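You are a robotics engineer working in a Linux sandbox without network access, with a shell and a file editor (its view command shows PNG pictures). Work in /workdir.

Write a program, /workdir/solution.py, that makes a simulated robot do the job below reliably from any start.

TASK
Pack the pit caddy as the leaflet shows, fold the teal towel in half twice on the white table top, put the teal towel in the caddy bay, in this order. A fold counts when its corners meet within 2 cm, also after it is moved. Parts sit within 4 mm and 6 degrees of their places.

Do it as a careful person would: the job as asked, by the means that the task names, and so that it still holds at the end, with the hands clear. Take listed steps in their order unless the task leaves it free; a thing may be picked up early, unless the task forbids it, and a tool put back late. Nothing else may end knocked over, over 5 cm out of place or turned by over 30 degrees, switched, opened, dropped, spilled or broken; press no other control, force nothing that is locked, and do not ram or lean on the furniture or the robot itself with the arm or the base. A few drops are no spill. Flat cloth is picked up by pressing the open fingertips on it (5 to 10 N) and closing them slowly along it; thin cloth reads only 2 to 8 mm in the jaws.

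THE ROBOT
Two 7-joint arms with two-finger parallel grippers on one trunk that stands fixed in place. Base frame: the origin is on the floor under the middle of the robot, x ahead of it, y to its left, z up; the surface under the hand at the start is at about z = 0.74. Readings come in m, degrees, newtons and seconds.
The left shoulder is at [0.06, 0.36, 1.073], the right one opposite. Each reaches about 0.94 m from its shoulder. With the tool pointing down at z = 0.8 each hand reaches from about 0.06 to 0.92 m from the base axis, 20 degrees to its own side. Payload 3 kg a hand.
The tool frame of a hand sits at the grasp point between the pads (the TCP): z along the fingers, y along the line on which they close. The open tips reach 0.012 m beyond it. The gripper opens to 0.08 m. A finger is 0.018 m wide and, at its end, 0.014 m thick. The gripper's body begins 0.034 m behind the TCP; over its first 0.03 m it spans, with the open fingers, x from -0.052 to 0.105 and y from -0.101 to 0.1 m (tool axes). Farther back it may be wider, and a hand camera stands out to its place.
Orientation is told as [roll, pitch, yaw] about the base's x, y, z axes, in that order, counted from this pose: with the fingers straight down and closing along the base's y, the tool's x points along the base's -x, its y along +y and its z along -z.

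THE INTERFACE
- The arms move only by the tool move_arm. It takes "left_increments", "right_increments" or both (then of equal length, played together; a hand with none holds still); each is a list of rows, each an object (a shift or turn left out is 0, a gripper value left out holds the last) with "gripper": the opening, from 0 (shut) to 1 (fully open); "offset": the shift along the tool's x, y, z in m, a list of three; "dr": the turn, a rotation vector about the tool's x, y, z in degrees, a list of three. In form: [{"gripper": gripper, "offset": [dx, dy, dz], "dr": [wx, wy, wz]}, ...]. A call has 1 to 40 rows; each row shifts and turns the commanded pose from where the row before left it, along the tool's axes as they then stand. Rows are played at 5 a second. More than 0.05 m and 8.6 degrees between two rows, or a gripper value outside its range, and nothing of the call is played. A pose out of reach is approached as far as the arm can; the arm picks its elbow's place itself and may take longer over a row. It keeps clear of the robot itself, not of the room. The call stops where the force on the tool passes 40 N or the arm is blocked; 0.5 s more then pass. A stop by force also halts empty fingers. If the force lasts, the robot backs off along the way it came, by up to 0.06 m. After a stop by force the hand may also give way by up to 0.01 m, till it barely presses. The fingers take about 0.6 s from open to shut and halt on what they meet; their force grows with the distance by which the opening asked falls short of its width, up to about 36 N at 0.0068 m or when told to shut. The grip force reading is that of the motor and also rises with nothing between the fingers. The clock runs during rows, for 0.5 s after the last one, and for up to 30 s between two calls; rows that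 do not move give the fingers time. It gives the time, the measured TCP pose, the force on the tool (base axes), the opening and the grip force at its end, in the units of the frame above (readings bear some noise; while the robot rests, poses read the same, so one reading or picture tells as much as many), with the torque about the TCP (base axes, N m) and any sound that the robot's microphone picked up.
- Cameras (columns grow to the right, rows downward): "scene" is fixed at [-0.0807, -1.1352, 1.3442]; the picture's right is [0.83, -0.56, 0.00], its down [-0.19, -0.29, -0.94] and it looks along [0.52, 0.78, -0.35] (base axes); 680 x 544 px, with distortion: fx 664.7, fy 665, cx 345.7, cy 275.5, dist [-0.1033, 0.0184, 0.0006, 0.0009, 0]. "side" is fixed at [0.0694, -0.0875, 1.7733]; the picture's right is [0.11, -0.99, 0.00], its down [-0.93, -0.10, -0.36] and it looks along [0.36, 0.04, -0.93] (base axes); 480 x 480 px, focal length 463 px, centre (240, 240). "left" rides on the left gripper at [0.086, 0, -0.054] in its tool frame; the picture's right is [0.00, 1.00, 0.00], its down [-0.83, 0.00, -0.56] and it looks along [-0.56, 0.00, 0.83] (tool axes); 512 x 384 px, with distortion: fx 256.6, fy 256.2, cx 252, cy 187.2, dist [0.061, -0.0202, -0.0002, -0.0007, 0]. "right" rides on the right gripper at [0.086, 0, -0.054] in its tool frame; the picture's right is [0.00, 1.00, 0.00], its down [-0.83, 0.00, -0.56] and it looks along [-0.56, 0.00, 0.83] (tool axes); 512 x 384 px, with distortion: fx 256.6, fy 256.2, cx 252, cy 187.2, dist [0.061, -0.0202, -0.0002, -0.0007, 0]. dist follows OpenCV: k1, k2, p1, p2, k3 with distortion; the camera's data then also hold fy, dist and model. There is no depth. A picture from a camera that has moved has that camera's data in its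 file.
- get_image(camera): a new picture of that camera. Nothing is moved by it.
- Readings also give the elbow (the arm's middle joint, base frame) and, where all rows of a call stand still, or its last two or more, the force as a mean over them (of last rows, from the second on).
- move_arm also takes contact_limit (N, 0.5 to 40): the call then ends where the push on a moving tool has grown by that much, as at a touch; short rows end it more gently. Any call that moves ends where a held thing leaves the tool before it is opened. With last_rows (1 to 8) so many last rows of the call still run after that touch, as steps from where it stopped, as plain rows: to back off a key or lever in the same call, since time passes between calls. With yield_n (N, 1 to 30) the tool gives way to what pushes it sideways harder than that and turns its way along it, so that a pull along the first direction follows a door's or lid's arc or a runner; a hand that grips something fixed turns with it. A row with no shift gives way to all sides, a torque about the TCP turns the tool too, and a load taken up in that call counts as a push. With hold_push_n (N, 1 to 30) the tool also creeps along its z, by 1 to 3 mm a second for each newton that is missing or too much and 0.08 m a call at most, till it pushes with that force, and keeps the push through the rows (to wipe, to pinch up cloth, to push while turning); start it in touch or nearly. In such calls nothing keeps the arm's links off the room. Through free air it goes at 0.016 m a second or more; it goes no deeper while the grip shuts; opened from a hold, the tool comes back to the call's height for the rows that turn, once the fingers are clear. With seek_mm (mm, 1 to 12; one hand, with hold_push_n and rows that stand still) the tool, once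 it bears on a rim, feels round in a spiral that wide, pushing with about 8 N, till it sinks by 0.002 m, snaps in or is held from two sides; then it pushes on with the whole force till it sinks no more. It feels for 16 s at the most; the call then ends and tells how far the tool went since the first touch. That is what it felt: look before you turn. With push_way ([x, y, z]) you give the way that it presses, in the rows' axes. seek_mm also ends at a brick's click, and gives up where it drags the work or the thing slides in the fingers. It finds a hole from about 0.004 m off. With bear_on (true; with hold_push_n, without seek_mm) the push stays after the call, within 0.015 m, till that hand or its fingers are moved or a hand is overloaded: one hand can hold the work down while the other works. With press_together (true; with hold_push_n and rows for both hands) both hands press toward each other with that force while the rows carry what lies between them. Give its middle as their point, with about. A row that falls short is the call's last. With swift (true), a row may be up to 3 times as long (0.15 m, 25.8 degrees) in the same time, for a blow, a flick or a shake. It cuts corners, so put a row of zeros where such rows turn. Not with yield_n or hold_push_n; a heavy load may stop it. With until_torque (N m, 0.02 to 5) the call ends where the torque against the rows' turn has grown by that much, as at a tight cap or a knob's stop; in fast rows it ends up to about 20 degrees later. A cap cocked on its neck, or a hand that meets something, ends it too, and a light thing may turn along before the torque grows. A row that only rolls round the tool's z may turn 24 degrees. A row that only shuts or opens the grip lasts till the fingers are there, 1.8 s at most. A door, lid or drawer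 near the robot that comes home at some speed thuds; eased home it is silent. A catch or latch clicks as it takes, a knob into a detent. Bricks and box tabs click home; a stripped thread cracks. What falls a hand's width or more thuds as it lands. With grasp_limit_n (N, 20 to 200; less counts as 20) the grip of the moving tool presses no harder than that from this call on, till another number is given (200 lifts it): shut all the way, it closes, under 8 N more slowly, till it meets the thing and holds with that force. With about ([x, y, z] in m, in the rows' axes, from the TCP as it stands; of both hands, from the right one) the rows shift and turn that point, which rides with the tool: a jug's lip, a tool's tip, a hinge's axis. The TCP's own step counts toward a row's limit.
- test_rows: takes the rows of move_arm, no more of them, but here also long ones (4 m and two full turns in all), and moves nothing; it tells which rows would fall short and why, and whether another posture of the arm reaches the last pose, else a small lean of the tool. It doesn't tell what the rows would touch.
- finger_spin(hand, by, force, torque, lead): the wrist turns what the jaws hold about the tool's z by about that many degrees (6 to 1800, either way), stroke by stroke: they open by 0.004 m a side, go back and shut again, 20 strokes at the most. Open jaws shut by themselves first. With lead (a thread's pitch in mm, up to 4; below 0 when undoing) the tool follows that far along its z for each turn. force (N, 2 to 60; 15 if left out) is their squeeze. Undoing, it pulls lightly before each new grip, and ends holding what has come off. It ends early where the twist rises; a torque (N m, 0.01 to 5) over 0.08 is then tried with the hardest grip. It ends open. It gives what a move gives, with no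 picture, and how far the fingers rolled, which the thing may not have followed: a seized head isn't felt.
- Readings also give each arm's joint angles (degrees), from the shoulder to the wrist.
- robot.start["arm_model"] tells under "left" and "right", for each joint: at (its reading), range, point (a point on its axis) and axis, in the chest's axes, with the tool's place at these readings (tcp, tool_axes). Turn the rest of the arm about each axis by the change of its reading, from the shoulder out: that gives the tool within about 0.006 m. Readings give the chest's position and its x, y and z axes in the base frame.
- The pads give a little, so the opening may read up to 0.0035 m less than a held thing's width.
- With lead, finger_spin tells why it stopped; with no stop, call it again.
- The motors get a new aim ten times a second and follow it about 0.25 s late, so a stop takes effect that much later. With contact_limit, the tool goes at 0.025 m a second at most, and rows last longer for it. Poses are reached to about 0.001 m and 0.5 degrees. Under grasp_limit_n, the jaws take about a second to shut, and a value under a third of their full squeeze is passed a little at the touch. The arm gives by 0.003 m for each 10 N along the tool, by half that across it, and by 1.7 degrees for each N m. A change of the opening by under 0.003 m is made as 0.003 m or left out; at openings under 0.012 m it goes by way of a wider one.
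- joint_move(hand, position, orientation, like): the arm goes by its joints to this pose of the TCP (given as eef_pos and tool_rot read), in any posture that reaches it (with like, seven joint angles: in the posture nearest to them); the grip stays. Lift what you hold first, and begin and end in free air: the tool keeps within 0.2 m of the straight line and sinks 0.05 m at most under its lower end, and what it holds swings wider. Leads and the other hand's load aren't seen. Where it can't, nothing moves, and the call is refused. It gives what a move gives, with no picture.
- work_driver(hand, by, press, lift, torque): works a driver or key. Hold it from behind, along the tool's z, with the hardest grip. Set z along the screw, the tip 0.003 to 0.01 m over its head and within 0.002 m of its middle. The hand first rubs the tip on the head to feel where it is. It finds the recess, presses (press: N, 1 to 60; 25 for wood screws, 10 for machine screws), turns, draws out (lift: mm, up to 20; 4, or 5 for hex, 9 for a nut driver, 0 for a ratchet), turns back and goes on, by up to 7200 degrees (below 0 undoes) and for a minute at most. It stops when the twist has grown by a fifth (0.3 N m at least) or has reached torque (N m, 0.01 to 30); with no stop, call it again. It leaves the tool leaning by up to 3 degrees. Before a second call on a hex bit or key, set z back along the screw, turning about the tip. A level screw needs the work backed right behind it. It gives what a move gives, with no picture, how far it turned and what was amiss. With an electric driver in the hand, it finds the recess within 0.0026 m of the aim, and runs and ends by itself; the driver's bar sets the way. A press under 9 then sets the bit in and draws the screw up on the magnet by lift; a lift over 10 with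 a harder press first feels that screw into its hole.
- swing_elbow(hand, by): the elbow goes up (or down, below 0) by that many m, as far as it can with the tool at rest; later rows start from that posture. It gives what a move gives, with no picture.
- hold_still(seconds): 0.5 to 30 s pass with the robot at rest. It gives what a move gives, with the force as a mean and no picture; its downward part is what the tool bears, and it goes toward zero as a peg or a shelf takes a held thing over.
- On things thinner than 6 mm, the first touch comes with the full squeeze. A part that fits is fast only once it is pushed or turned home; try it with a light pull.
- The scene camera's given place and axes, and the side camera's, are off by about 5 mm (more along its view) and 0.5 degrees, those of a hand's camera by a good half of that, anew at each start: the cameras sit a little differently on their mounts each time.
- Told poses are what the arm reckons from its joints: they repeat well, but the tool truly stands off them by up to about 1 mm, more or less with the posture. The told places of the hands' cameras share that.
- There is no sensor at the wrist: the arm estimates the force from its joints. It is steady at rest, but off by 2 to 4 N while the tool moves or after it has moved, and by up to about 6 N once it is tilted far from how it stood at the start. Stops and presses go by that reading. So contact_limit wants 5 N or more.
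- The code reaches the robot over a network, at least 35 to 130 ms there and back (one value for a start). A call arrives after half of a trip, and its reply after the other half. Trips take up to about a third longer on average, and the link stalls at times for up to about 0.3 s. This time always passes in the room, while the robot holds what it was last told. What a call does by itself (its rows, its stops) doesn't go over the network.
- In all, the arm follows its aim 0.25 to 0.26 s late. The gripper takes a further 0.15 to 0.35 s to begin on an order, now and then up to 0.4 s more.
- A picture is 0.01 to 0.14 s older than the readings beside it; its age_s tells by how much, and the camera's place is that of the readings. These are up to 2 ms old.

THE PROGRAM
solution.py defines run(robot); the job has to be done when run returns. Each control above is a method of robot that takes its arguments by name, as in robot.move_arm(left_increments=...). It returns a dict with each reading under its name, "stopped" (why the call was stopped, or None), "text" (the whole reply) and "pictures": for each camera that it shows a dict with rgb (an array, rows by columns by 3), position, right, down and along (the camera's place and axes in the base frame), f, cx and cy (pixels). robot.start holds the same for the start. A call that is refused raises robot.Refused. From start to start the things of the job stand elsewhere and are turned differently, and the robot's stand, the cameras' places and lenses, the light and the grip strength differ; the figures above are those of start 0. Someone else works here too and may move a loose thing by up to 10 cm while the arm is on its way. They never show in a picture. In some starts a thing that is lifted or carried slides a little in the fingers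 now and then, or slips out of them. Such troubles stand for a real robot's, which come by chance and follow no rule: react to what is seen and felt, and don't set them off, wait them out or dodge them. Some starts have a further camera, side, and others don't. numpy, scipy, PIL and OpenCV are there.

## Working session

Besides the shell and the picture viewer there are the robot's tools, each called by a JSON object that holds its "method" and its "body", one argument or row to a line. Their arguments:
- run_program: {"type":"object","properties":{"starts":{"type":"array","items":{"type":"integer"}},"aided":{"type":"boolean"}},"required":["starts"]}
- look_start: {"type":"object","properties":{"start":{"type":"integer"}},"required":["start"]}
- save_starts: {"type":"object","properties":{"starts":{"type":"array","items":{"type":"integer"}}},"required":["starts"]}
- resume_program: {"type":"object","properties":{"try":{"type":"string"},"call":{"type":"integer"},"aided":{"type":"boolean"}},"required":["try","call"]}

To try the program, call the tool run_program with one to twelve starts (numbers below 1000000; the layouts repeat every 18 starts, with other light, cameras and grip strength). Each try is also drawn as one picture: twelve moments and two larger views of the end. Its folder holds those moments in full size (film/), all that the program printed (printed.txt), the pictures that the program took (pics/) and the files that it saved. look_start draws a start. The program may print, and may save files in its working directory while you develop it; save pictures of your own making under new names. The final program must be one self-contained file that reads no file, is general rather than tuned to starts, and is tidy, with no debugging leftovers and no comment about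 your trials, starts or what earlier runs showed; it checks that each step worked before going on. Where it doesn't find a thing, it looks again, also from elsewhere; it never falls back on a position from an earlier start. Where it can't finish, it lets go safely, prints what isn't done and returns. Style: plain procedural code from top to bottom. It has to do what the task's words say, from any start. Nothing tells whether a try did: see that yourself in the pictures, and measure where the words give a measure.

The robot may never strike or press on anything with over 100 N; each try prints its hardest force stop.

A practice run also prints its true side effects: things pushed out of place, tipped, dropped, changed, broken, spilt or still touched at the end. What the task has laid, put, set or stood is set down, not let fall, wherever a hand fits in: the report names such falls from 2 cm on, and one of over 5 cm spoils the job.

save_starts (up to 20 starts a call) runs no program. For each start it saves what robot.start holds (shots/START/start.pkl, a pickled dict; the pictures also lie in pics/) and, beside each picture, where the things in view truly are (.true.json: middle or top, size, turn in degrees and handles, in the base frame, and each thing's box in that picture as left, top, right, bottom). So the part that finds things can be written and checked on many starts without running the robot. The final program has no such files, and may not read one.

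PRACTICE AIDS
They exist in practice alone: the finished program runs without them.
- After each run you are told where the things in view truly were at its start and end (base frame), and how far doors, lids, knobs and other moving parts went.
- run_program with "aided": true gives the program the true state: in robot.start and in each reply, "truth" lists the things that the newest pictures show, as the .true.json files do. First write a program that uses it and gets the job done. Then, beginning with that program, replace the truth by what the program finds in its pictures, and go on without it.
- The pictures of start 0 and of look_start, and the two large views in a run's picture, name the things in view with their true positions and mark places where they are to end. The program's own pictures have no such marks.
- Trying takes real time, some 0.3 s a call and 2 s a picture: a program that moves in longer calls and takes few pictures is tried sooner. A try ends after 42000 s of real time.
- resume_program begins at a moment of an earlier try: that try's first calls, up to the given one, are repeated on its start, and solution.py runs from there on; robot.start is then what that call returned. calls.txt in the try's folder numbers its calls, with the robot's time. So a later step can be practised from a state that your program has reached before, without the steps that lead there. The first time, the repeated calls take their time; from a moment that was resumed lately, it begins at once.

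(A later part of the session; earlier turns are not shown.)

```bash
cd /workdir && cat src/j_fold.py
```

```text
# ---------------------------------------------------------------- folding the towel
# Each fold is made by lifting the towel along its fold line, so that the halves hang side by side,
# and sweeping it down on the table with the fold leading.

# The towel after each fold: its size along the fold and across it, and how rough its corners may be.
STRIP, STRIP_ROUGHNESS = (TOWEL_LONG + 0.003, TOWEL_SHORT / 2), 0.0172
PACKET, PACKET_ROUGHNESS = (TOWEL_SHORT / 2 + 0.002, TOWEL_LONG / 2 + 0.007), 0.0127
LOOP_OPENING, LOOP_OUT, LOOP_PITCH, LOOP_TURN, LOOP_LIFT = 0.045, 0.004, -15, 18, 0.095
RIDGE_REACH, RIDGE_TIPS, RIDGE_PITCH, RIDGE_SLOPE = 0.108, 0.042, -40, 22
GATE = np.array([BAY[0], -CADDY_HALF[1] - 0.065])
SCOOP_OPENING, SCOOP_ROLLS, DRAW_LIFT = 0.03, (7, 4.5), 0.147
MOST_SECONDS = 5400


def sweep_course(hang, end, drag=0.0):
    """The course for laying a fold; dragging it on at half its height unrolls the ends."""
    return np.array([[0, hang + 0.025], [0.8 * hang, 0.72 * hang], [0.95 * hang + drag, 0.58 * hang],
                     [1.45 * hang + drag, end + 0.01], [1.45 * hang + drag + 0.02, end]])


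def ridge_ways(first, loop, outward):
    """The poses for the second fold: one hand pinches the loop and lifts it, the other takes the ridge that rises."""
    second, out = OTHER[first], np.concatenate([outward, np.zeros(outward.shape[:-1] + (4,))], -1)
    pinch = fingertips_down(loop + LOOP_OUT * outward, wrist_yaw(first, loop, heading(-outward))[0], LOOP_PITCH)
    take = raised(fingertips_down(loop - RIDGE_REACH * outward,
                                  wrist_yaw(second, loop, heading(outward))[0], RIDGE_PITCH), RIDGE_TIPS)
    lifted = pinch + [0, 0, LOOP_LIFT, 0, LOOP_TURN, 0]
    waiting, coming = take + [0, 0, 0.06, 0, 14, 0] - 0.07 * out, take + [0, 0, 0.04, 0, 7, 0] - 0.04 * out
    return {first: np.stack([pinch, lifted, lifted], -2), second: np.stack([waiting, coming, take], -2)}


def ridge_effort(first, loop, outward):
    """How hard the second fold is; a wrist that is nearly straight at the ridge may flip over as it rises."""
    second, ways = OTHER[first], ridge_ways(first, loop, outward)
    crossed = np.maximum(-SIDE[first] * outward[..., 1] - 0.35, 0)
    tight = 0.39 * cramped(first, loop) + 0.8 * cramped(second, loop - RIDGE_REACH * outward)
    straight = 0.25 * ramp(wrist_posture(second, ways[second][..., 2, :])[1], 34, 25)
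    return np.max([effort(ways), 0.6 + tight, 0.6 + straight], axis=0) + 10 * crossed


def strip_lays(pitches, spacing, lead):
    """The ways of laying the first fold, with this lead if it can be, rated also by how well the second can follow."""
    lays, things = [], cKDTree(obstacles())
    for drag, cost in ((0.065, 0.0), (0.03, 0.3), (0.0, 0.7)):
        course = sweep_course(TOWEL_SHORT / 2 - 0.02, 0.012, drag)
        frames, costs = free_frames(np.arange(-60, 61, 10), [-1, 1], course[-1, 0] - 0.03, TOWEL_LONG + 0.02)
        if len(frames):
            loops = frames[:, :2] + 0.015 * travel(frames)
            later = np.min([ridge_effort(hand, loops, travel(frames)) for hand in HANDS], axis=0)
            around = frames[:, None, :2] + np.array([[-0.28], [-0.2], [0.12]]) * travel(frames)[:, None]
            crowded = things.query(np.insert(around, 2, state["table"] + 0.1, axis=2))[0].min(axis=1) < 0.05
            costs += cost + 2 * np.maximum(later, 0.6) + 2 * (later > 1) + crowded + 1.5 * (frames[:, 3] != lead)
            lays += rate_lays(frames, costs, HANDS, spacing, course, [[pitches[hand]] for hand in HANDS])
    return lays


def fold_along(robot, first, second):
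    """Folds the spread towel along its length, given the ends of a flat long hem; False if the arms can't.

    The half with that hem goes underneath, where it can't be checked later.
    """
    inward, cloud = left_of(unit(second - first)), obstacles()
    ends = dict(zip(HANDS, sorted((first, second), key=lambda end: -end[1])))
    middles = {hand: ends[hand] + (TOWEL_SHORT / 2 - 0.002) * inward for hand in HANDS}
    across = unit(ends["left"] - ends["right"])
    lead = np.sign(inward @ left_of(across))

    def pose_at(hand, edge):
        spot = edge - SIDE[hand] * across * 0.012
        return fingertips_down(spot, wrist_yaw(hand, spot, heading(across) - 90 - 90 * SIDE[hand])[0], pitches[hand])

    options = []
    for pitches in (dict(zip(HANDS, pair)) for pair in sorted(product(NIP_PITCHES + (24,), repeat=2), key=max)):
        options.append((pitches, {hand: pose_at(hand, middles[hand]) for hand in HANDS}))
    for pitches, poses in sorted(options, key=lambda option: max(effort(approach(option[1])), 0.75)):
        if (all(can_nip(*item) for item in poses.items()) and free_hands(poses.values(), cloud)
                and strip_lays(pitches, TOWEL_LONG - 0.04, lead) and can_approach(robot, poses)):
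            break
    else:
        return False
    if move(robot, approach(poses), opening=NIP_OPENING):
        return True
    for hand in HANDS:
        view, outward = look(robot, hand), SIDE[hand] * across
        edge, base = edge_near(view, middles[hand], outward), edge_near(view, ends[hand] - 0.03 * outward, -inward)
        if edge is None:
            return False
        poses[hand] = pose_at(hand, edge if base is None else edge + 0.7 * inward * ((base - ends[hand]) @ inward))
    nip(robot, poses)
    missed = {hand: pose for hand, pose in poses.items() if not has_cloth(hand)}
    leave_cloth(robot, list(missed), NIP_OPENING)
    if take_cloth(robot, missed, []) and lift(robot, HANDS, 0.185):
        spacing = pull_taut(robot, TOWEL_LONG)
        ways = all(map(has_cloth, HANDS)) and reach_lay(robot, strip_lays(pitches, spacing, lead))
        if ways and not move(robot, ways, step=0.014):
            leave_cloth(robot, HANDS)
            state.update(folds=1, towel=state["towel"] - 0.05 * state["way"])
            return True
    give_up(robot)
    return True


def neat_strip(views, outline):
    """The middle and the outward way of the strip's folded side; None unless its corners meet at both ends."""
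    corners = rectangle_of(outline)[0]
    if all(roughness(views, outline, tip) < STRIP_ROUGHNESS for tip in corners[np.argsort(corners @ state["way"])[:2]]):
        return loop_of(outline, state["way"], *STRIP)
    return None


def packet_lays(pitches, spacing):
    """The ways of laying the second fold so that it points at the end of the caddy's bay."""
    course = sweep_course(TOWEL_LONG / 2 - 0.022, 0.014)
    before, aside, askew, lead = lattice(span(0.07, 0.19, 0.02), span(-0.04, 0.1, 0.02), span(-30, 30, 10), [-1, 1]).T
    way = direction(state["caddy"][2] + 90 + askew)
    ends = in_caddy(GATE)[:2] - way * before[:, None] - left_of(way) * aside[:, None]
    frames = np.c_[ends, heading(way * lead[:, None]), lead]
    rim = lattice(np.linspace(-course[-1, 0], 0, 4), [-0.08, 0.08])
    room = room_at(ends[:, None] + way[:, None] * rim[:, :1] + left_of(way)[:, None] * rim[:, 1:]).min(axis=1)
    swing = np.abs(frames[:, 2] + 90 - heading(state["aim"]["left"] - state["aim"]["right"]) % 360)
    costs = 0.006 * abs(askew) + 0.5 * abs(aside) / before + 0.001 * abs(wrap(swing)) + 3 * abs(before - 0.12)
    fit = (room > 0.01) & (np.abs(frames[:, 2]) < 115) & (np.abs(aside) < 0.6 * before)
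    return rate_lays(frames[fit], costs[fit], HANDS, spacing, course, pitches, apart=0.04)


def pinch_loop(robot, hand, loop, outward):
    """Pinches both layers of the strip at its fold, reaching a little farther in after each miss."""
    for deeper in (0.0, 0.003, 0.006):
        if nip(robot, {hand: ridge_ways(hand, loop - deeper * outward, outward)[hand][0]}) and has_cloth(hand, 3):
            return True
        leave_cloth(robot, [hand], LOOP_OPENING)
    return False


def level_ridge(robot, first, outward):
    """Lifts the fold line and brings it level, on a way on which no wrist flips over."""
    second, aims = OTHER[first], state["aim"]
    pivot, pose = (raised(aims[hand], 0.135) for hand in (first, second))
    tilt = Rotation.from_rotvec(np.r_[left_of(outward), 0] * RIDGE_SLOPE, degrees=True)
    level = {first: np.r_[pivot[:4], -16, pivot[5]],
             second: np.r_[pivot[:3] + tilt.apply(pose[:3] - pivot[:3]), 0, -20, pose[5]]}
    for straight_up in (0.01, 0.07, 0.04, 0.1, 0.15, 0.135):
        ways = {hand: [raised(aims[hand], straight_up), level[hand]] for hand in HANDS}
        if in_reach(robot, {hand: ways[hand] + [raised(level[hand], 0.04)] for hand in HANDS}, step=0.015):
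            break
    return move(robot, ways, step=0.015) in (None, "out of reach")


def take_ridge(robot, first, loop, outward):
    """Gets hold of the strip's fold line with both hands and lifts it; False if a hand misses."""
    second, ways = OTHER[first], ridge_ways(first, loop, outward)
    if not pinch_loop(robot, first, loop, outward):
        return False
    if go(robot, first, ways[first][1], step=0.01):
        note(robot.swing_elbow(hand=first, by=0.2))
        if go(robot, first, ways[first][1], step=0.01):
            return False
    if go(robot, second, *ways[second][1:], step=0.025, opening=0.08):
        return False
    note(robot.move_arm(**{second + "_increments": [{"gripper": part} for part in (0.7, 0.45, 0.2, 0.0)]}))
    return has_cloth(second, 4) and level_ridge(robot, first, outward)


def fold_across(robot, loop, outward):
    """Folds the strip in half, given the middle of its folded side; False if the arms can't."""
    cloud = obstacles()
    for first in sorted(HANDS, key=lambda hand: ridge_effort(hand, loop, outward)):
        ways = ridge_ways(first, loop, outward)
        lead_in = approach({hand: raised(way[0], 0 if hand == first else -0.1) for hand, way in ways.items()}, 0.17)
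        if (ridge_effort(first, loop, outward) < 1.15 and effort(lead_in) < 1.15
                and all(free_hands([*lead_in[hand], *ways[hand]], cloud, 0.08) for hand in HANDS)
                and in_reach(robot, {hand: [*lead_in[hand], *raised(ways[hand], 0.003)] for hand in HANDS})):
            break
    else:
        return False
    if move(robot, lead_in, opening=LOOP_OPENING):
        return True
    note(robot.swing_elbow(hand=OTHER[first], by=0.2))
    seen = edge_near(look(robot, first), loop, outward)
    if seen is None:
        return False
    if take_ridge(robot, first, seen, outward) and all(map(has_cloth, HANDS)):
        aims = state["aim"]
        lays = packet_lays([[aims[hand][4], -25] for hand in HANDS], length((aims["left"] - aims["right"])[:2]))
        ways = reach_lay(robot, lays)
        if ways and not move(robot, ways, step=0.014):
            leave_cloth(robot, HANDS)
            hems = np.sign(left_of(state["way"]) @ (aims[OTHER[first]] - aims[first])[:2])
            state.update(folds=2, towel=state["towel"] - 0.08 * state["way"], hems=hems)
            return True
    give_up(robot)
    return True


def smooth_towel(robot, views, outline):
    """Strokes the corners that may be curled if the towel lies flat or is folded once; returns how it looks then."""
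    if state["folds"] == 1 and loop_of(outline, state["way"], *STRIP):
        tips, lacks = rectangle_of(outline)[0], np.zeros(4)
        loose = (tips - tips.mean(axis=0)) @ state["way"] < 0
        rough = [loose[k] and roughness(views, outline, tip) > 0.0102 for k, tip in enumerate(tips)]
    elif flat_hem(outline, 0.02):
        tips, lacks = tips_of(outline)
        rough = (lacks > 0.005) | ((tips - tips.mean(axis=0)) @ state["way"] > 0)
    else:
        return views, outline
    sides = unit(np.roll(tips, -1, axis=0) - tips)
    for k in sorted(np.flatnonzero(rough), key=lambda k: tips[k, 1]):
        smooth_corner(robot, tips[k], unit(sides[k - 1] - sides[k]), np.clip(2 * lacks[k] + 0.018, 0.07, 0.13))
    return see_towel(robot) if any(rough) else (views, outline)


def fold_towel(robot):
    """Spreads the towel till it lies flat and folds it twice, starting anew whenever a fold isn't neat."""
    while state["reply"]["t"] < MOST_SECONDS:
        views, outline = smooth_towel(robot, *see_towel(robot))
        strip, hem = state["folds"] == 1 and neat_strip(views, outline), flat_hem(outline, 0.0145)
        if not (strip and fold_across(robot, *strip) or hem and fold_along(robot, *hem)):
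            corners = [corner for ends in free_hems(outline, state["way"]) for corner in hem_corners(outline, ends)]
            hands, spacing, flaps = lift_towel(robot, outline, corners + corners_of(outline, views))
            if hands:
                lay_flat(robot, hands, spacing, flaps)
        if state["folds"] == 2:
            return
    raise Unfinished("the towel could not be folded neatly and put in the bay")


# ---------------------------------------------------------------- putting the towel away

def see_packet(robot):
    """Looks straight down at the folded towel and the caddy; returns the view and the towel's outline, if it shows."""
    stand_back(robot)
    x, y = state["towel"]
    for ahead in (0.055, 0.11):
        place = np.r_[max(x + ahead, 0.42), (2 * y + state["caddy"][1]) / 3, state["table"] + SAFE_HEIGHT]
        view = look_from(robot, "left", np.r_[place, 0, 25, 0])
        outline = towel_outline([view], *work_area(), height=0.004)
        if outline is not None and follow_caddy(view):
            state["towel"] = centre_of(outline)
            break
    return view, outline


def draw_packet(robot, loop, outward, course, last_step):
    """Scoops up the packet's fold and draws it along a course of places in the caddy's frame and heights.

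    Most of the packet stays on what it lies on, which keeps the layers together.
    """
    spots = np.array([in_caddy(spot)[:2] for spot in course[:, :2]])
    yaws = segment(wrap(heading(outward) - 90), state["caddy"][2], len(course) + 1)[1:]

    def way_for(loop, pitch, roll=SCOOP_ROLLS[0]):
        scoop = fingertips_down(loop + outward * (0.0095 - SCOOP_OPENING / 2), wrap(heading(outward) - 90), pitch)
        scoop += [0, 0, ground_at(loop) + np.radians(roll) * (SCOOP_OPENING / 2 + FINGERTIP[2]), -roll, 0, 0]
        return np.vstack([scoop, fingertips_down(spots, yaws, pitch) + course[:, 2:] * np.eye(6)[2]])

    cloud = obstacles()
    pitches = sorted((-15, 12, 20), key=lambda pitch: max(effort({"left": way_for(loop, pitch)}), 0.5))
    for lean in product(pitches, SCOOP_ROLLS):
        way = way_for(loop, *lean)
        if free_hands(way, cloud, SCOOP_OPENING, 0.002) and in_reach(robot, {"left": [raised(way[0], 0.12), *way]}):
            break
    else:
        return False
    if hop(robot, {"left": raised(way[0], 0.12)}, opening=SCOOP_OPENING):
        return False
    loop = edge_near(look(robot, "left"), loop, outward)
    if loop is None:
        return False
    way = way_for(loop, *lean)
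    done = nip(robot, {"left": way[0]}, -outward) and has_cloth("left", 4)
    if done:
        way[0] = raised(state["aim"]["left"], 0.01)
        rising, sinking = np.array_split(way, 2)
        done = not (go(robot, "left", *rising, step=0.012) or go(robot, "left", *sinking, step=last_step))
        state["way"] = direction(state["aim"]["left"][5] + 90)
    done = done and has_cloth("left")
    leave_cloth(robot, ["left"], 0.026)
    return done


def packet_corner(outline):
    """Where the towel's four corners lie on each other, and the way outward there."""
    corners = rectangle_of(outline)[0]
    k = (corners @ (state["hems"] * left_of(state["way"]) - state["way"])).argmax()
    return corners[k], unit(corners[k] - corners[k - 2])


def corners_meet(robot, view, outline):
    """Looks at the packet's four corners also from near, with the left hand as low as it is free."""
    (tip, outward), cloud, views = packet_corner(outline), obstacles(), [view]
    for height, inside in product(span(0.065, 0.165, 0.025), (0.124, 0.08)):
        place = tip - inside * outward
        pose = np.r_[place, state["table"] + height, 0, 0, wrist_yaw("left", place, heading(outward))[0]]
        way = [at_height(state["aim"]["left"], 0.2), at_height(pose, 0.2), pose]
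        if free_hands([pose, raised(pose, 0.04)], cloud, 0.08) and in_reach(robot, {"left": way}):
            go(robot, "left", *way, opening=0.08)
            views.append(look(robot, "left"))
            go(robot, "left", way[1])
            break
    return roughness(views, outline, tip) < PACKET_ROUGHNESS


def stow_course(grip, lined_up):
    """The course on which the packet is drawn up to the bay's end, or from there over the wall into the bay."""
    if lined_up:
        over = np.array([[-0.165, 0.07], [-0.14, 0.085], [-0.10, 0.10], [-0.04, 0.11], [0.02, 0.11], [0.06, 0.07],
                         [0.086, 0.018]])
        return np.c_[np.full(len(over), BAY[0]), over][over[:, 0] > min(grip[1] + 0.015, 0.08)]
    goal = np.r_[GATE[0], max(GATE[1] - 0.02, grip[1] + 0.05)]
    return np.c_[goal - np.outer([1.3, 0.5, 0], unit(goal - grip)) * DRAW_LIFT, [DRAW_LIFT, 0.65 * DRAW_LIFT, 0.014]]


def stow_towel(robot):
    """Draws the packet up to the bay's end and then into it, looking at it after each step; False if it isn't neat."""
    lined_up, strokes = False, 0
    for _ in range(11):
        view, outline = see_packet(robot)
        packet = outline is not None and loop_of(outline, state["way"], *PACKET)
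        if not packet:
            break
        in_bay = (np.abs(caddy_spots(outline) - BAY) < BAY_HALF + 0.002).all()
        course = stow_course(caddy_spots(packet[0] - 0.02 * packet[1]), lined_up)
        if (lined_up or in_bay) and not corners_meet(robot, view, outline):
            if in_bay or strokes == 2:
                break
            smooth_corner(robot, *packet_corner(outline), 0.07)
            strokes += 1
        elif in_bay:
            return True
        elif draw_packet(robot, *packet, course, 0.012 if lined_up else 0.003):
            state["towel"], lined_up = state["aim"]["left"][:2] - 0.08 * state["way"], True
    return False


def pack_towel(robot):
    chart_table(robot)
    fold_towel(robot)
    while not stow_towel(robot):
        fold_towel(robot)
```

```bash
cd /workdir && grep -n "def loop_of" -A45 src/h_towel_see.py; grep -n "def roughness" -A60 src/h_towel_see.py; grep -n "def give_up" -A40 src/i_towel.py; grep -n "PACKET_ROUGHNESS\|MOST_SECONDS" src/*.py; cat build.sh
```

```text
162:def loop_of(outline, way, along, across):
163-    """The middle and the outward way of the folded side that led along this way; None unless the fold is neat.
164-
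165-    Neat is a rectangle of about this size along that side and across it. If the corners of the
166-    layers don't meet, one layer stands out and the rectangle is too large or too ragged.
167-    """
168-    corners, stray = rectangle_of(outline)
169-    sides = np.roll(corners, -1, axis=0) - corners
170-    lead = (-left_of(unit(sides)) @ way).argmax()
171-    excess = length(np.roll(sides, -lead, axis=0)) - [along, across] * 2
172-    if stray > 0.024 or excess.max() > 0.010 or excess.min() < -0.021:
173-        return None
174-    outward = unit(-left_of(sides[lead] - sides[lead - 2]))
175-    middle = corners.mean(axis=0)
176-    return middle + outward * ((corners[lead] + sides[lead] / 2 - middle) @ outward), outward
177-
178-
179-def rise_at(view, outline, tip):
180-    """How high the cloth stands at this corner, judged by how much it hides from a camera that looks over it."""
181-    outward = left_of(unit(np.roll(outline, 4, axis=0) - np.roll(outline, -4, axis=0)))
182-    slant = dot(outline - view["at"][:2], outward) / (view["at"][2] - state["table"])
183-    spots = outline[(slant > 0.45) & (length(outline - outline[length(outline - tip).argmin()]) < 0.0095)]
184-    columns = [project(view, lattice([x], [y], state["table"] + np.arange(0, 0.04, 0.0005))) for x, y in spots]
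185-    return 0.0005 * max((np.sum(sample(layer(view, "teal"), column) > 0.45) for column in columns), default=0)
186-
187-
188-def shade_step(view, outline, tip):
189-    """The sharpest step in shade behind this corner; the edge of a layer that is turned over makes one."""
190-    spots = tip + lattice(*[np.arange(-90, 91) * 0.001] * 2).reshape(181, 181, 2)
191-    cloth = cv2.fillPoly(np.zeros((181, 181), np.uint8), [np.int32((outline - tip)[:, ::-1] * 1000 + 90.5)], 1)
192-    bright = sample(layer(view, "bright"), project(view, np.insert(spots, 2, state["table"] + 0.004, axis=2)))
193-    steps = np.nan_to_num(ndimage.gaussian_gradient_magnitude(np.log(bright + 0.001), 1.6))
194-    return steps[(ndimage.distance_transform_edt(cloth) > 10) & (length(spots - tip) < 0.08)].max(initial=0)
195-
196-
197-def roughness(views, outline, tip):
198-    """How far the layers stand up or fall short at this corner of the folded towel; endless if one is turned over."""
199-    if max(shade_step(view, outline, tip) for view in views) > MOST_SHADE_STEP:
200-        return np.inf
201-    slanting = max(views, key=lambda view: length(view["at"][:2] - tip) / (view["at"][2] - state["table"]))
202-    return max(rise_at(slanting, outline, tip) - ground_at(tip), length(outline - tip).min())
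203-
204-
205-def edge_near(view, spot, outward):
206-    """The towel's edge where it is expected at this spot, as seen from near; None if it isn't there."""
207-    steps = np.arange(-0.025, 0.0251, 0.0005)
197:def roughness(views, outline, tip):
198-    """How far the layers stand up or fall short at this corner of the folded towel; endless if one is turned over."""
199-    if max(shade_step(view, outline, tip) for view in views) > MOST_SHADE_STEP:
200-        return np.inf
201-    slanting = max(views, key=lambda view: length(view["at"][:2] - tip) / (view["at"][2] - state["table"]))
202-    return max(rise_at(slanting, outline, tip) - ground_at(tip), length(outline - tip).min())
203-
204-
205-def edge_near(view, spot, outward):
206-    """The towel's edge where it is expected at this spot, as seen from near; None if it isn't there."""
207-    steps = np.arange(-0.025, 0.0251, 0.0005)
208-    spots = spot + steps[:, None, None] * outward + span(-0.015, 0.015, 0.003)[:, None] * left_of(outward)
209-    points = np.dstack([spots, np.full(spots.shape[:2], state["table"] + 0.003)])
210-    teal = np.nan_to_num(sample(layer(view, "teal"), project(view, points))) > 0.45
211-    if teal[:20].mean() < 0.7 or teal[-20:].mean() > 0.3:
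212-        return None
213-    return spot + outward * np.median(steps[-1 - teal[::-1].argmax(axis=0)])
214-
215-
216-def work_area():
217-    """The low and high corner of the part of the table where the towel is looked for."""
218-    x, y = state["walls"] - ROOM
219-    return np.array([state.get("front", x - 0.30), y - 0.95]), np.array([x + 0.48, y + 0.2])
220-
221-
222-def centre_of(outline):
223-    return (outline.min(axis=0) + outline.max(axis=0)) / 2
224-
225-
226-def front_edge(views):
227-    """Where the white table top begins."""
228-    x, y = state["walls"] - ROOM
229-    white = np.nan_to_num(plan_view(views, "white", [x - 0.3, y - 0.65], [x, y - 0.2], 0.002)).max(axis=0)
230-    return x - 0.294 + 0.002 * np.flatnonzero(white.mean(axis=1) < 0.3).max(initial=0)
231-
232-
233-def chart_table(robot):
234-    """Notes where the towel and the other heap of cloth lie, and how much room each spot of the table has."""
235-    x, y = state["walls"] - ROOM
236-    spots = (("right", 0.0, -0.88, 20), ("right", 0.1, -0.5, 5), ("left", 0.0, -0.3, 20))
237-    views = [look_from(robot, hand, np.array([x + ahead, y + aside, state["table"] + 0.36, 0, pitch, 0]))
238-             for hand, ahead, aside, pitch in spots]
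239-    state.setdefault("front", front_edge(views))
240-    low, high = work_area()
241-    outline = towel_outline(views, low, high)
242-    if outline is None:
243-        raise Unfinished("the towel was not found, so it is not folded and not in the bay")
244-    state["towel"] = centre_of(outline)
245-    cells = lattice(np.arange(low[0], high[0], 0.01), np.arange(low[1], high[1], 0.01), [state["table"]])
246-    state["heaps"] = {"shirt": heap_cloud(views, "yellow", cells[cells[:, 1] < y - 0.25], 0.10)}
247-    bare = np.nan_to_num([plan_view(views, name, low, high, 0.01) for name in ("white", "teal")]).max(axis=(0, 1))
248-    bare = ndimage.binary_closing(np.pad(bare > 0.4, 2), iterations=2)
249-    to_rim = ndimage.distance_transform_edt(bare)[2:-2, 2:-2] * 0.01 - 0.02
250-    to_things = cKDTree(obstacles()[:, :2]).query(cells[:, :2])[0].reshape(to_rim.shape)
251-    state["room"] = np.minimum(2 * to_rim, to_things)
252-
253-
254-def room_at(spots):
255-    return np.nan_to_num(sample(state["room"].T, (spots[..., :2] - work_area()[0]) / 0.01))
256-
257-
257:def give_up(robot):
258-    """Lowers whatever cloth the hands hold to the table and leaves it there."""
259-    hands = [hand for hand in HANDS if has_cloth(hand)]
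260-    for height in np.arange(0.03, SAFE_HEIGHT, 0.03) if hands else ():
261-        lowered = {hand: [at_height(state["aim"][hand], height)] for hand in hands}
262-        if all(free_hands(way, obstacles()) for way in lowered.values()):
263-            move(robot, lowered, step=0.02)
264-            state["towel"] = np.mean([state["aim"][hand][:2] for hand in hands], axis=0)
265-            break
266-    leave_cloth(robot, hands)
267-    state.update(folds=0, way=np.zeros(2))
268-
269-
270-def lift(robot, hands, height):
271-    """Lifts the cloth gently; False if a hand has lost it."""
272-    move(robot, {hand: [at_height(state["aim"][hand], height)] for hand in hands}, step=0.018)
273-    return all(has_cloth(hand) for hand in hands)
274-
275-
276-def pull_taut(robot, widest):
277-    """Moves the hands apart till the cloth between them is straight; returns their distance."""
278-    def apart(by, **options):
279-        way = np.r_[unit((state["aim"]["left"] - state["aim"]["right"])[:2]), 0, 0, 0, 0]
280-        move(robot, {hand: [state["aim"][hand] + way * SIDE[hand] * by / 2] for hand in HANDS}, **options)
281-
282-    def spacing():
283-        return length((state["pose"]["left"] - state["pose"]["right"])[:2])
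284-
285-    apart(widest - spacing(), step=0.0035, contact_limit=5)
286-    apart(-0.008)
287-    return spacing()
288-
289-
290-def hang_out(robot, hands):
291-    """Holds the towel up over the middle of the free table; returns the hands that still have it and their distance."""
292-    if not lift(robot, hands, 0.2 if len(hands) == 2 else 0.36):
293-        return go_on_alone(robot, hands)
294-    gap = length((state["aim"]["left"] - state["aim"]["right"])[:2])
295-    half, height = (gap / 2 - 0.005, 0.4) if len(hands) == 2 else (0.05, 0.48)
296-    middle = np.array([0.48, state["walls"][1] - ROOM[1] - 0.42, state["table"] + height, 0, -15, 0])
297-    move(robot, abreast({hand: middle + SIDE[hand] * np.array([0, half, 0, 0, 0, -90]) for hand in hands}), step=0.03)
src/j_fold.py:9:PACKET, PACKET_ROUGHNESS = (TOWEL_SHORT / 2 + 0.002, TOWEL_LONG / 2 + 0.007), 0.0127
src/j_fold.py:14:MOST_SECONDS = 5400
src/j_fold.py:216:    while state["reply"]["t"] < MOST_SECONDS:
src/j_fold.py:302:    return roughness(views, outline, tip) < PACKET_ROUGHNESS
#!/bin/bash
# ./build.sh [extra files...]  -> solution.py
cd /workdir && python3 w/lint.py && cat src/*.py "$@" > solution.py && python3 -c "import solution" && wc -l solution.py
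```

```bash
cd /workdir/w && ls -t | head -30; cat pl.py; cat t43.py | head -80; grep -n "give_up" ../src/*.py; grep -n "def leave_cloth" -A22 ../src/i_towel.py; grep -n "def nip" -A45 ../src/i_towel.py
```

```text
t95.txt
t95.py
a.png
t90.pkl
t90.py
m107.pkl
t94.py
t93.py
t86.py
t92.py
t91.py
b.png
m_107_137.png
pl_107_137.pkl
m_107_129.png
pl_107_129.pkl
m_107_132.png
pl_107_132.pkl
m_107_131.png
pl_107_131.pkl
m_107_130.png
pl_107_130.pkl
m_107_128.png
pl_107_128.pkl
m_107_126.png
pl_107_126.pkl
m_107_134.png
pl_107_134.pkl
m_107_133.png
pl_107_133.pkl
# plain-run analysis
import sys,json,glob,re,cv2,numpy as np
sys.path.insert(0,'/workdir'); import solution as S
np.set_printoptions(suppress=True,precision=3,linewidth=200)
S.state.update(table=.74,way=np.zeros(2),folds=0)
def calls(run): return {int(l.split()[0]):(float(l.split()[1]),l.split()[3]) for l in open('/workdir/runs/%s/calls.txt'%run)}
import functools
@functools.cache
def files(run):
    fs=sorted((int(m[1]),m[2]) for m in (re.search(r'(\d+)_(left|right).png',f) for f in glob.glob('/workdir/runs/%s/pics/*.png'%run)) if m and int(m[1]))
    return dict(zip([n for n,c in calls(run).items() if c[1]=='get_image'],fs))
def view(run,n,hand=None,mount=None):
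    b='/workdir/runs/%s/pics/%03d_%s'%(run,*files(run)[n]); p=json.load(open(b+'.json')); p['rgb']=cv2.imread(b+'.png')[:,:,::-1].copy()
    v=S.make_view(p,mount)
    A=np.array([[0,1,0],[-.83,0,-.56],[-.56,0,.83]]); A=S.unit(A); T=S.make_view(p)['axes'].T@A
    tcp=np.array(p['position'])-T@[.086,0,-.054]
    e=S.Rotation.from_matrix(T@np.diag([-1,1,-1])).as_euler('xyz',degrees=True)
    v['pose']=np.r_[tcp,e]; v['hidden']=S.finger_mask(v,v['pose'],.08); v['n']=n
    return v
def sees(run):
    c=calls(run); out=[]
    have={(n,f[1]) for n,f in files(run).items()}
    for n,h in sorted(have):
        if h=='left' and n>20:
            sw=[k for k in range(n-8,n) if c[k][1]=='swing_elbow' and c[k-1][1]=='swing_elbow' and all(c[j][1]!='get_image' for j in range(k,n))]
            if sw: out.append((n,c[n][0],'T' if (n+1,'right') in have else 'P'))
    return out
def plane_img(v, lo, hi, res=.001):
    P = np.stack(np.broadcast_arrays(np.arange(hi[0], lo[0], -res)[:, None], np.arange(hi[1], lo[1], -res)[None], .742), -1)
    uv = S.project(v, P).astype(np.float32)
    return np.uint8(255 * np.clip(cv2.remap(v["rgb"], uv[..., 0], uv[..., 1], cv2.INTER_CUBIC)[:, :, ::-1] * .7, 0, 1) ** .7).copy()
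def one(a):
    run,(n,t,k)=a
    vs=[view(run,n,'left')]+([view(run,n+1,'right')] if k=='T' else [])
    o=S.towel_outline(vs,np.array([.15,-.6]),np.array([.95,.65]))
    if o is None: return np.zeros((200,200,3),np.uint8),None
    mid=S.centre_of(o); im=plane_img(min(vs,key=lambda v:S.length(v['at'][:2]-mid)),mid-.26,mid+.26,.0013)
    im=cv2.resize(im,(200,200),interpolation=cv2.INTER_AREA)
    c,st=S.rectangle_of(o); L=S.length(np.roll(c,-1,0)-c)*1000
    cv2.putText(im,'%s %d %ds'%(k,n,t),(3,12),0,.42,(0,0,220),1)
    cv2.putText(im,'%d %d %d %d ~%d'%(*L,st*1000),(3,195),0,.4,(200,0,0),1)
    return im,o
if __name__=='__main__':
    from multiprocessing import Pool
    import pickle
    for s in sys.argv[1:]:
        run=s.replace('_','_start'); ss=sees(run)
        with Pool() as p: r=p.map(one,[(run,x) for x in ss])
        ims=[x[0] for x in r]; pickle.dump((ss,r),open('pl_%s.pkl'%s,'wb'))
        while len(ims)%10: ims.append(ims[0]*0)
        cv2.imwrite('m_%s.png'%s,np.vstack([np.hstack(ims[i:i+10]) for i in range(0,len(ims),10)])); print(s,len(ss))
# fake-robot crash test of the towel part
from lk import *
from scipy.spatial.transform import Rotation
import time
run='097_start50'
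st=pickle.load(open('/workdir/runs/%s/state.pkl'%run,'rb')); S.state.update(st); S.state.update(spans=[],failed=[],rounds=0,folds=0,way=np.array([1.,0]))
class R:
    class Refused(Exception): pass
    pose={h:S.rest_pose(h) for h in S.HANDS}; w={h:.08 for h in S.HANDS}; n=0
    def rep(s):
        d={'stopped':None,'text':'','t':0}
        for h in S.HANDS: d.update({h+'_eef_pos':list(s.pose[h][:3]),h+'_tool_rot':list(s.pose[h][3:]),h+'_gripper_width':max(s.w[h],.0035),h+'_elbow':S.arm_points(h,s.pose[h])[0],h+'_joint angles':[0]*7})
        return d
    def move_arm(s,**k):
        import json; json.dumps(k); s.n+=1
        for h in S.HANDS:
            rows=k.get(h+'_increments',[]); assert len(rows)<=40
            for r in rows:
                A=S.tool_axes(s.pose[h]); o=np.array(r.get('offset',[0,0,0.])); dr=np.array(r.get('dr',[0,0,0.])); assert np.linalg.norm(o)<=.05 and np.linalg.norm(dr)<=8.6,(o,dr)
                s.pose[h]=S.pose_from(s.pose[h][:3]+A@o,A@Rotation.from_rotvec(dr,degrees=True).as_matrix())
                if 'gripper' in r: s.w[h]=r['gripper']*.08
        assert any(h+'_increments' in k for h in S.HANDS)
        return s.rep()
    def test_rows(s,**k): return {'text':''}
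    def swing_elbow(s,**k): return s.rep()
r=R(); S.state['aim']={}; S.note(r.rep())
def rect(c,a,b,yaw,cut=0):
    P=np.array([[-a,-b],[a,-b],[a,b-cut],[a-cut,b],[-a,b],[-a,-b]])/2; L=np.vstack([S.segment(p,q,int(np.linalg.norm(q-p)/.002)+2)[:-1] for p,q in zip(P,P[1:])]); return c+L@S.turn(yaw)[:2,:2].T
seq=iter([.12,.12,.06,0,0,0,0,0])
def see_towel(robot):
    S.stand_back(robot); x,y=.5,-.1
    S.move(robot,S.abreast({h:S.roomy(h,[x-.09*s,y+.145*s,1.1,0,-3,-90*s]) for h,s in S.SIDE.items()}),opening=.08)
    o=rect(S.state['towel'],.389,.275/(1+S.state['folds']),S.heading(S.state['way'])+90,next(seq)); S.flatness=lambda *a:1
    print('see',S.state['folds']); return [],o
def see_packet(robot):
    S.stand_back(robot); c=S.state['towel']
    if np.abs(S.caddy_spots(c)-S.BAY).max()<.03: c=S.in_caddy(S.BAY)[:2]
    print('packet',S.caddy_spots(c)); return None,rect(c,.2,.14,S.heading(S.state['way']))
S.see_towel=see_towel; S.see_packet=see_packet; S.look=lambda *a:None; S.edge_near=lambda v,s,o:s; S.chart_table=lambda r:None
for n in ('corners_meet','fold_along','fold_across','lay_flat','draw_packet','give_up','stow_towel'):
    def w(f,n):
        def g(*a,**k):
            t=time.time(); x=f(*a,**k); print(n,x,round(time.time()-t,1)); return x
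        return g
    setattr(S,n,w(getattr(S,n),n))
_c=S.corners_meet
_r=iter([.011,.011,.011,.011,.014,.01]); S.roughness=lambda *a:next(_r,.008)
S.state['towel']=np.array([.52,S.state['caddy'][1]-.42]); S.pack_towel(r); print(r.n)
../src/i_towel.py:257:def give_up(robot):
../src/i_towel.py:372:    give_up(robot)
../src/j_fold.py:101:    give_up(robot)
../src/j_fold.py:193:    give_up(robot)
../src/y_run.py:16:        give_up(robot)
104:def leave_cloth(robot, hands, opening=0.06):
105-    if hands:
106-        note(robot.move_arm(**{hand + "_increments": [{"gripper": opening / 0.08}] for hand in hands}))
107-        move(robot, {hand: [raised(state["aim"][hand], 0.06)] for hand in hands}, step=0.02)
108-
109-
110-def take_cloth(robot, poses, scoops):
111-    """Pinches the cloth with each hand at its pose; lets go again unless all of them get hold of it.
112-
113-    A scooped hem that reads thick is only wedged between the fingers, and is taken anew.
114-    """
115-    for hand, pose in poses.items():
116-        for thickest in (0.007 if hand in scoops else 1, 1, 1):
117-            if nip(robot, {hand: pose}) and state["width"][hand] < thickest:
118-                break
119-            leave_cloth(robot, [hand], NIP_OPENING)
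120-        else:
121-            leave_cloth(robot, list(poses))
122-            return False
123-    return True
124-
125-
126-def pair_merit(outline, first, second):
67:def nip(robot, poses, inward=None):
68-    """Presses the open fingertips on the cloth, pinches it up and takes them off the table.
69-
70-    Given the way from a hem into the cloth, the inner finger stays put and the outer one goes the whole way.
71-    """
72-    def rise(by):
73-        move(robot, {hand: [raised(state["aim"][hand], by)] for hand in poses})
74-
75-    def rows(hand):
76-        width = state["width"][hand]
77-        count = int(np.ceil(width / 0.005 - 0.1))
78-        slide = 0 if inward is None else np.sign(tool_axes(poses[hand])[:2, 1] @ inward) * width / count / 2
79-        closing = [{"gripper": float(opening / 0.08), "offset": [0, float(slide), 0]}
80-                   for opening in np.linspace(width, 0, count + 1)[1:]]
81-        return [{}] * 3 + closing + [{}]
82-
83-    if move(robot, {hand: [raised(pose, 0.03)] for hand, pose in poses.items()}, step=0.03):
84-        return False
85-    trust_readings(*poses)
86-    if move(robot, {hand: [raised(pose, 0.005)] for hand, pose in poses.items()}, contact_limit=8) == "out of reach":
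87-        return False
88-    down = unit(sum(-UP @ tool_axes(pose) for pose in poses.values()))
89-    reply = robot.move_arm(**{hand + "_increments": rows(hand) for hand in poses},
90-                           hold_push_n=NIP_PUSH, push_way=down.tolist(), grasp_limit_n=200)
91-    note(reply, exact=poses)
92-    if reply["stopped"]:
93-        rise(0.002)
94-        note(robot.move_arm(**{hand + "_increments": [{"gripper": 0.0}] for hand in poses}))
95-    rise(0.006)
96-    return all(map(has_cloth, poses))
97-
98-
99-def has_cloth(hand, layers=1):
100-    """Whether at least so many layers of cloth lie between the fingers."""
101-    return {1: 0.0007, 3: 0.00255, 4: 0.003}[layers] < state["width"][hand] < 0.03
102-
103-
104-def leave_cloth(robot, hands, opening=0.06):
105-    if hands:
106-        note(robot.move_arm(**{hand + "_increments": [{"gripper": opening / 0.08}] for hand in hands}))
107-        move(robot, {hand: [raised(state["aim"][hand], 0.06)] for hand in hands}, step=0.02)
108-
109-
110-def take_cloth(robot, poses, scoops):
111-    """Pinches the cloth with each hand at its pose; lets go again unless all of them get hold of it.
112-
```

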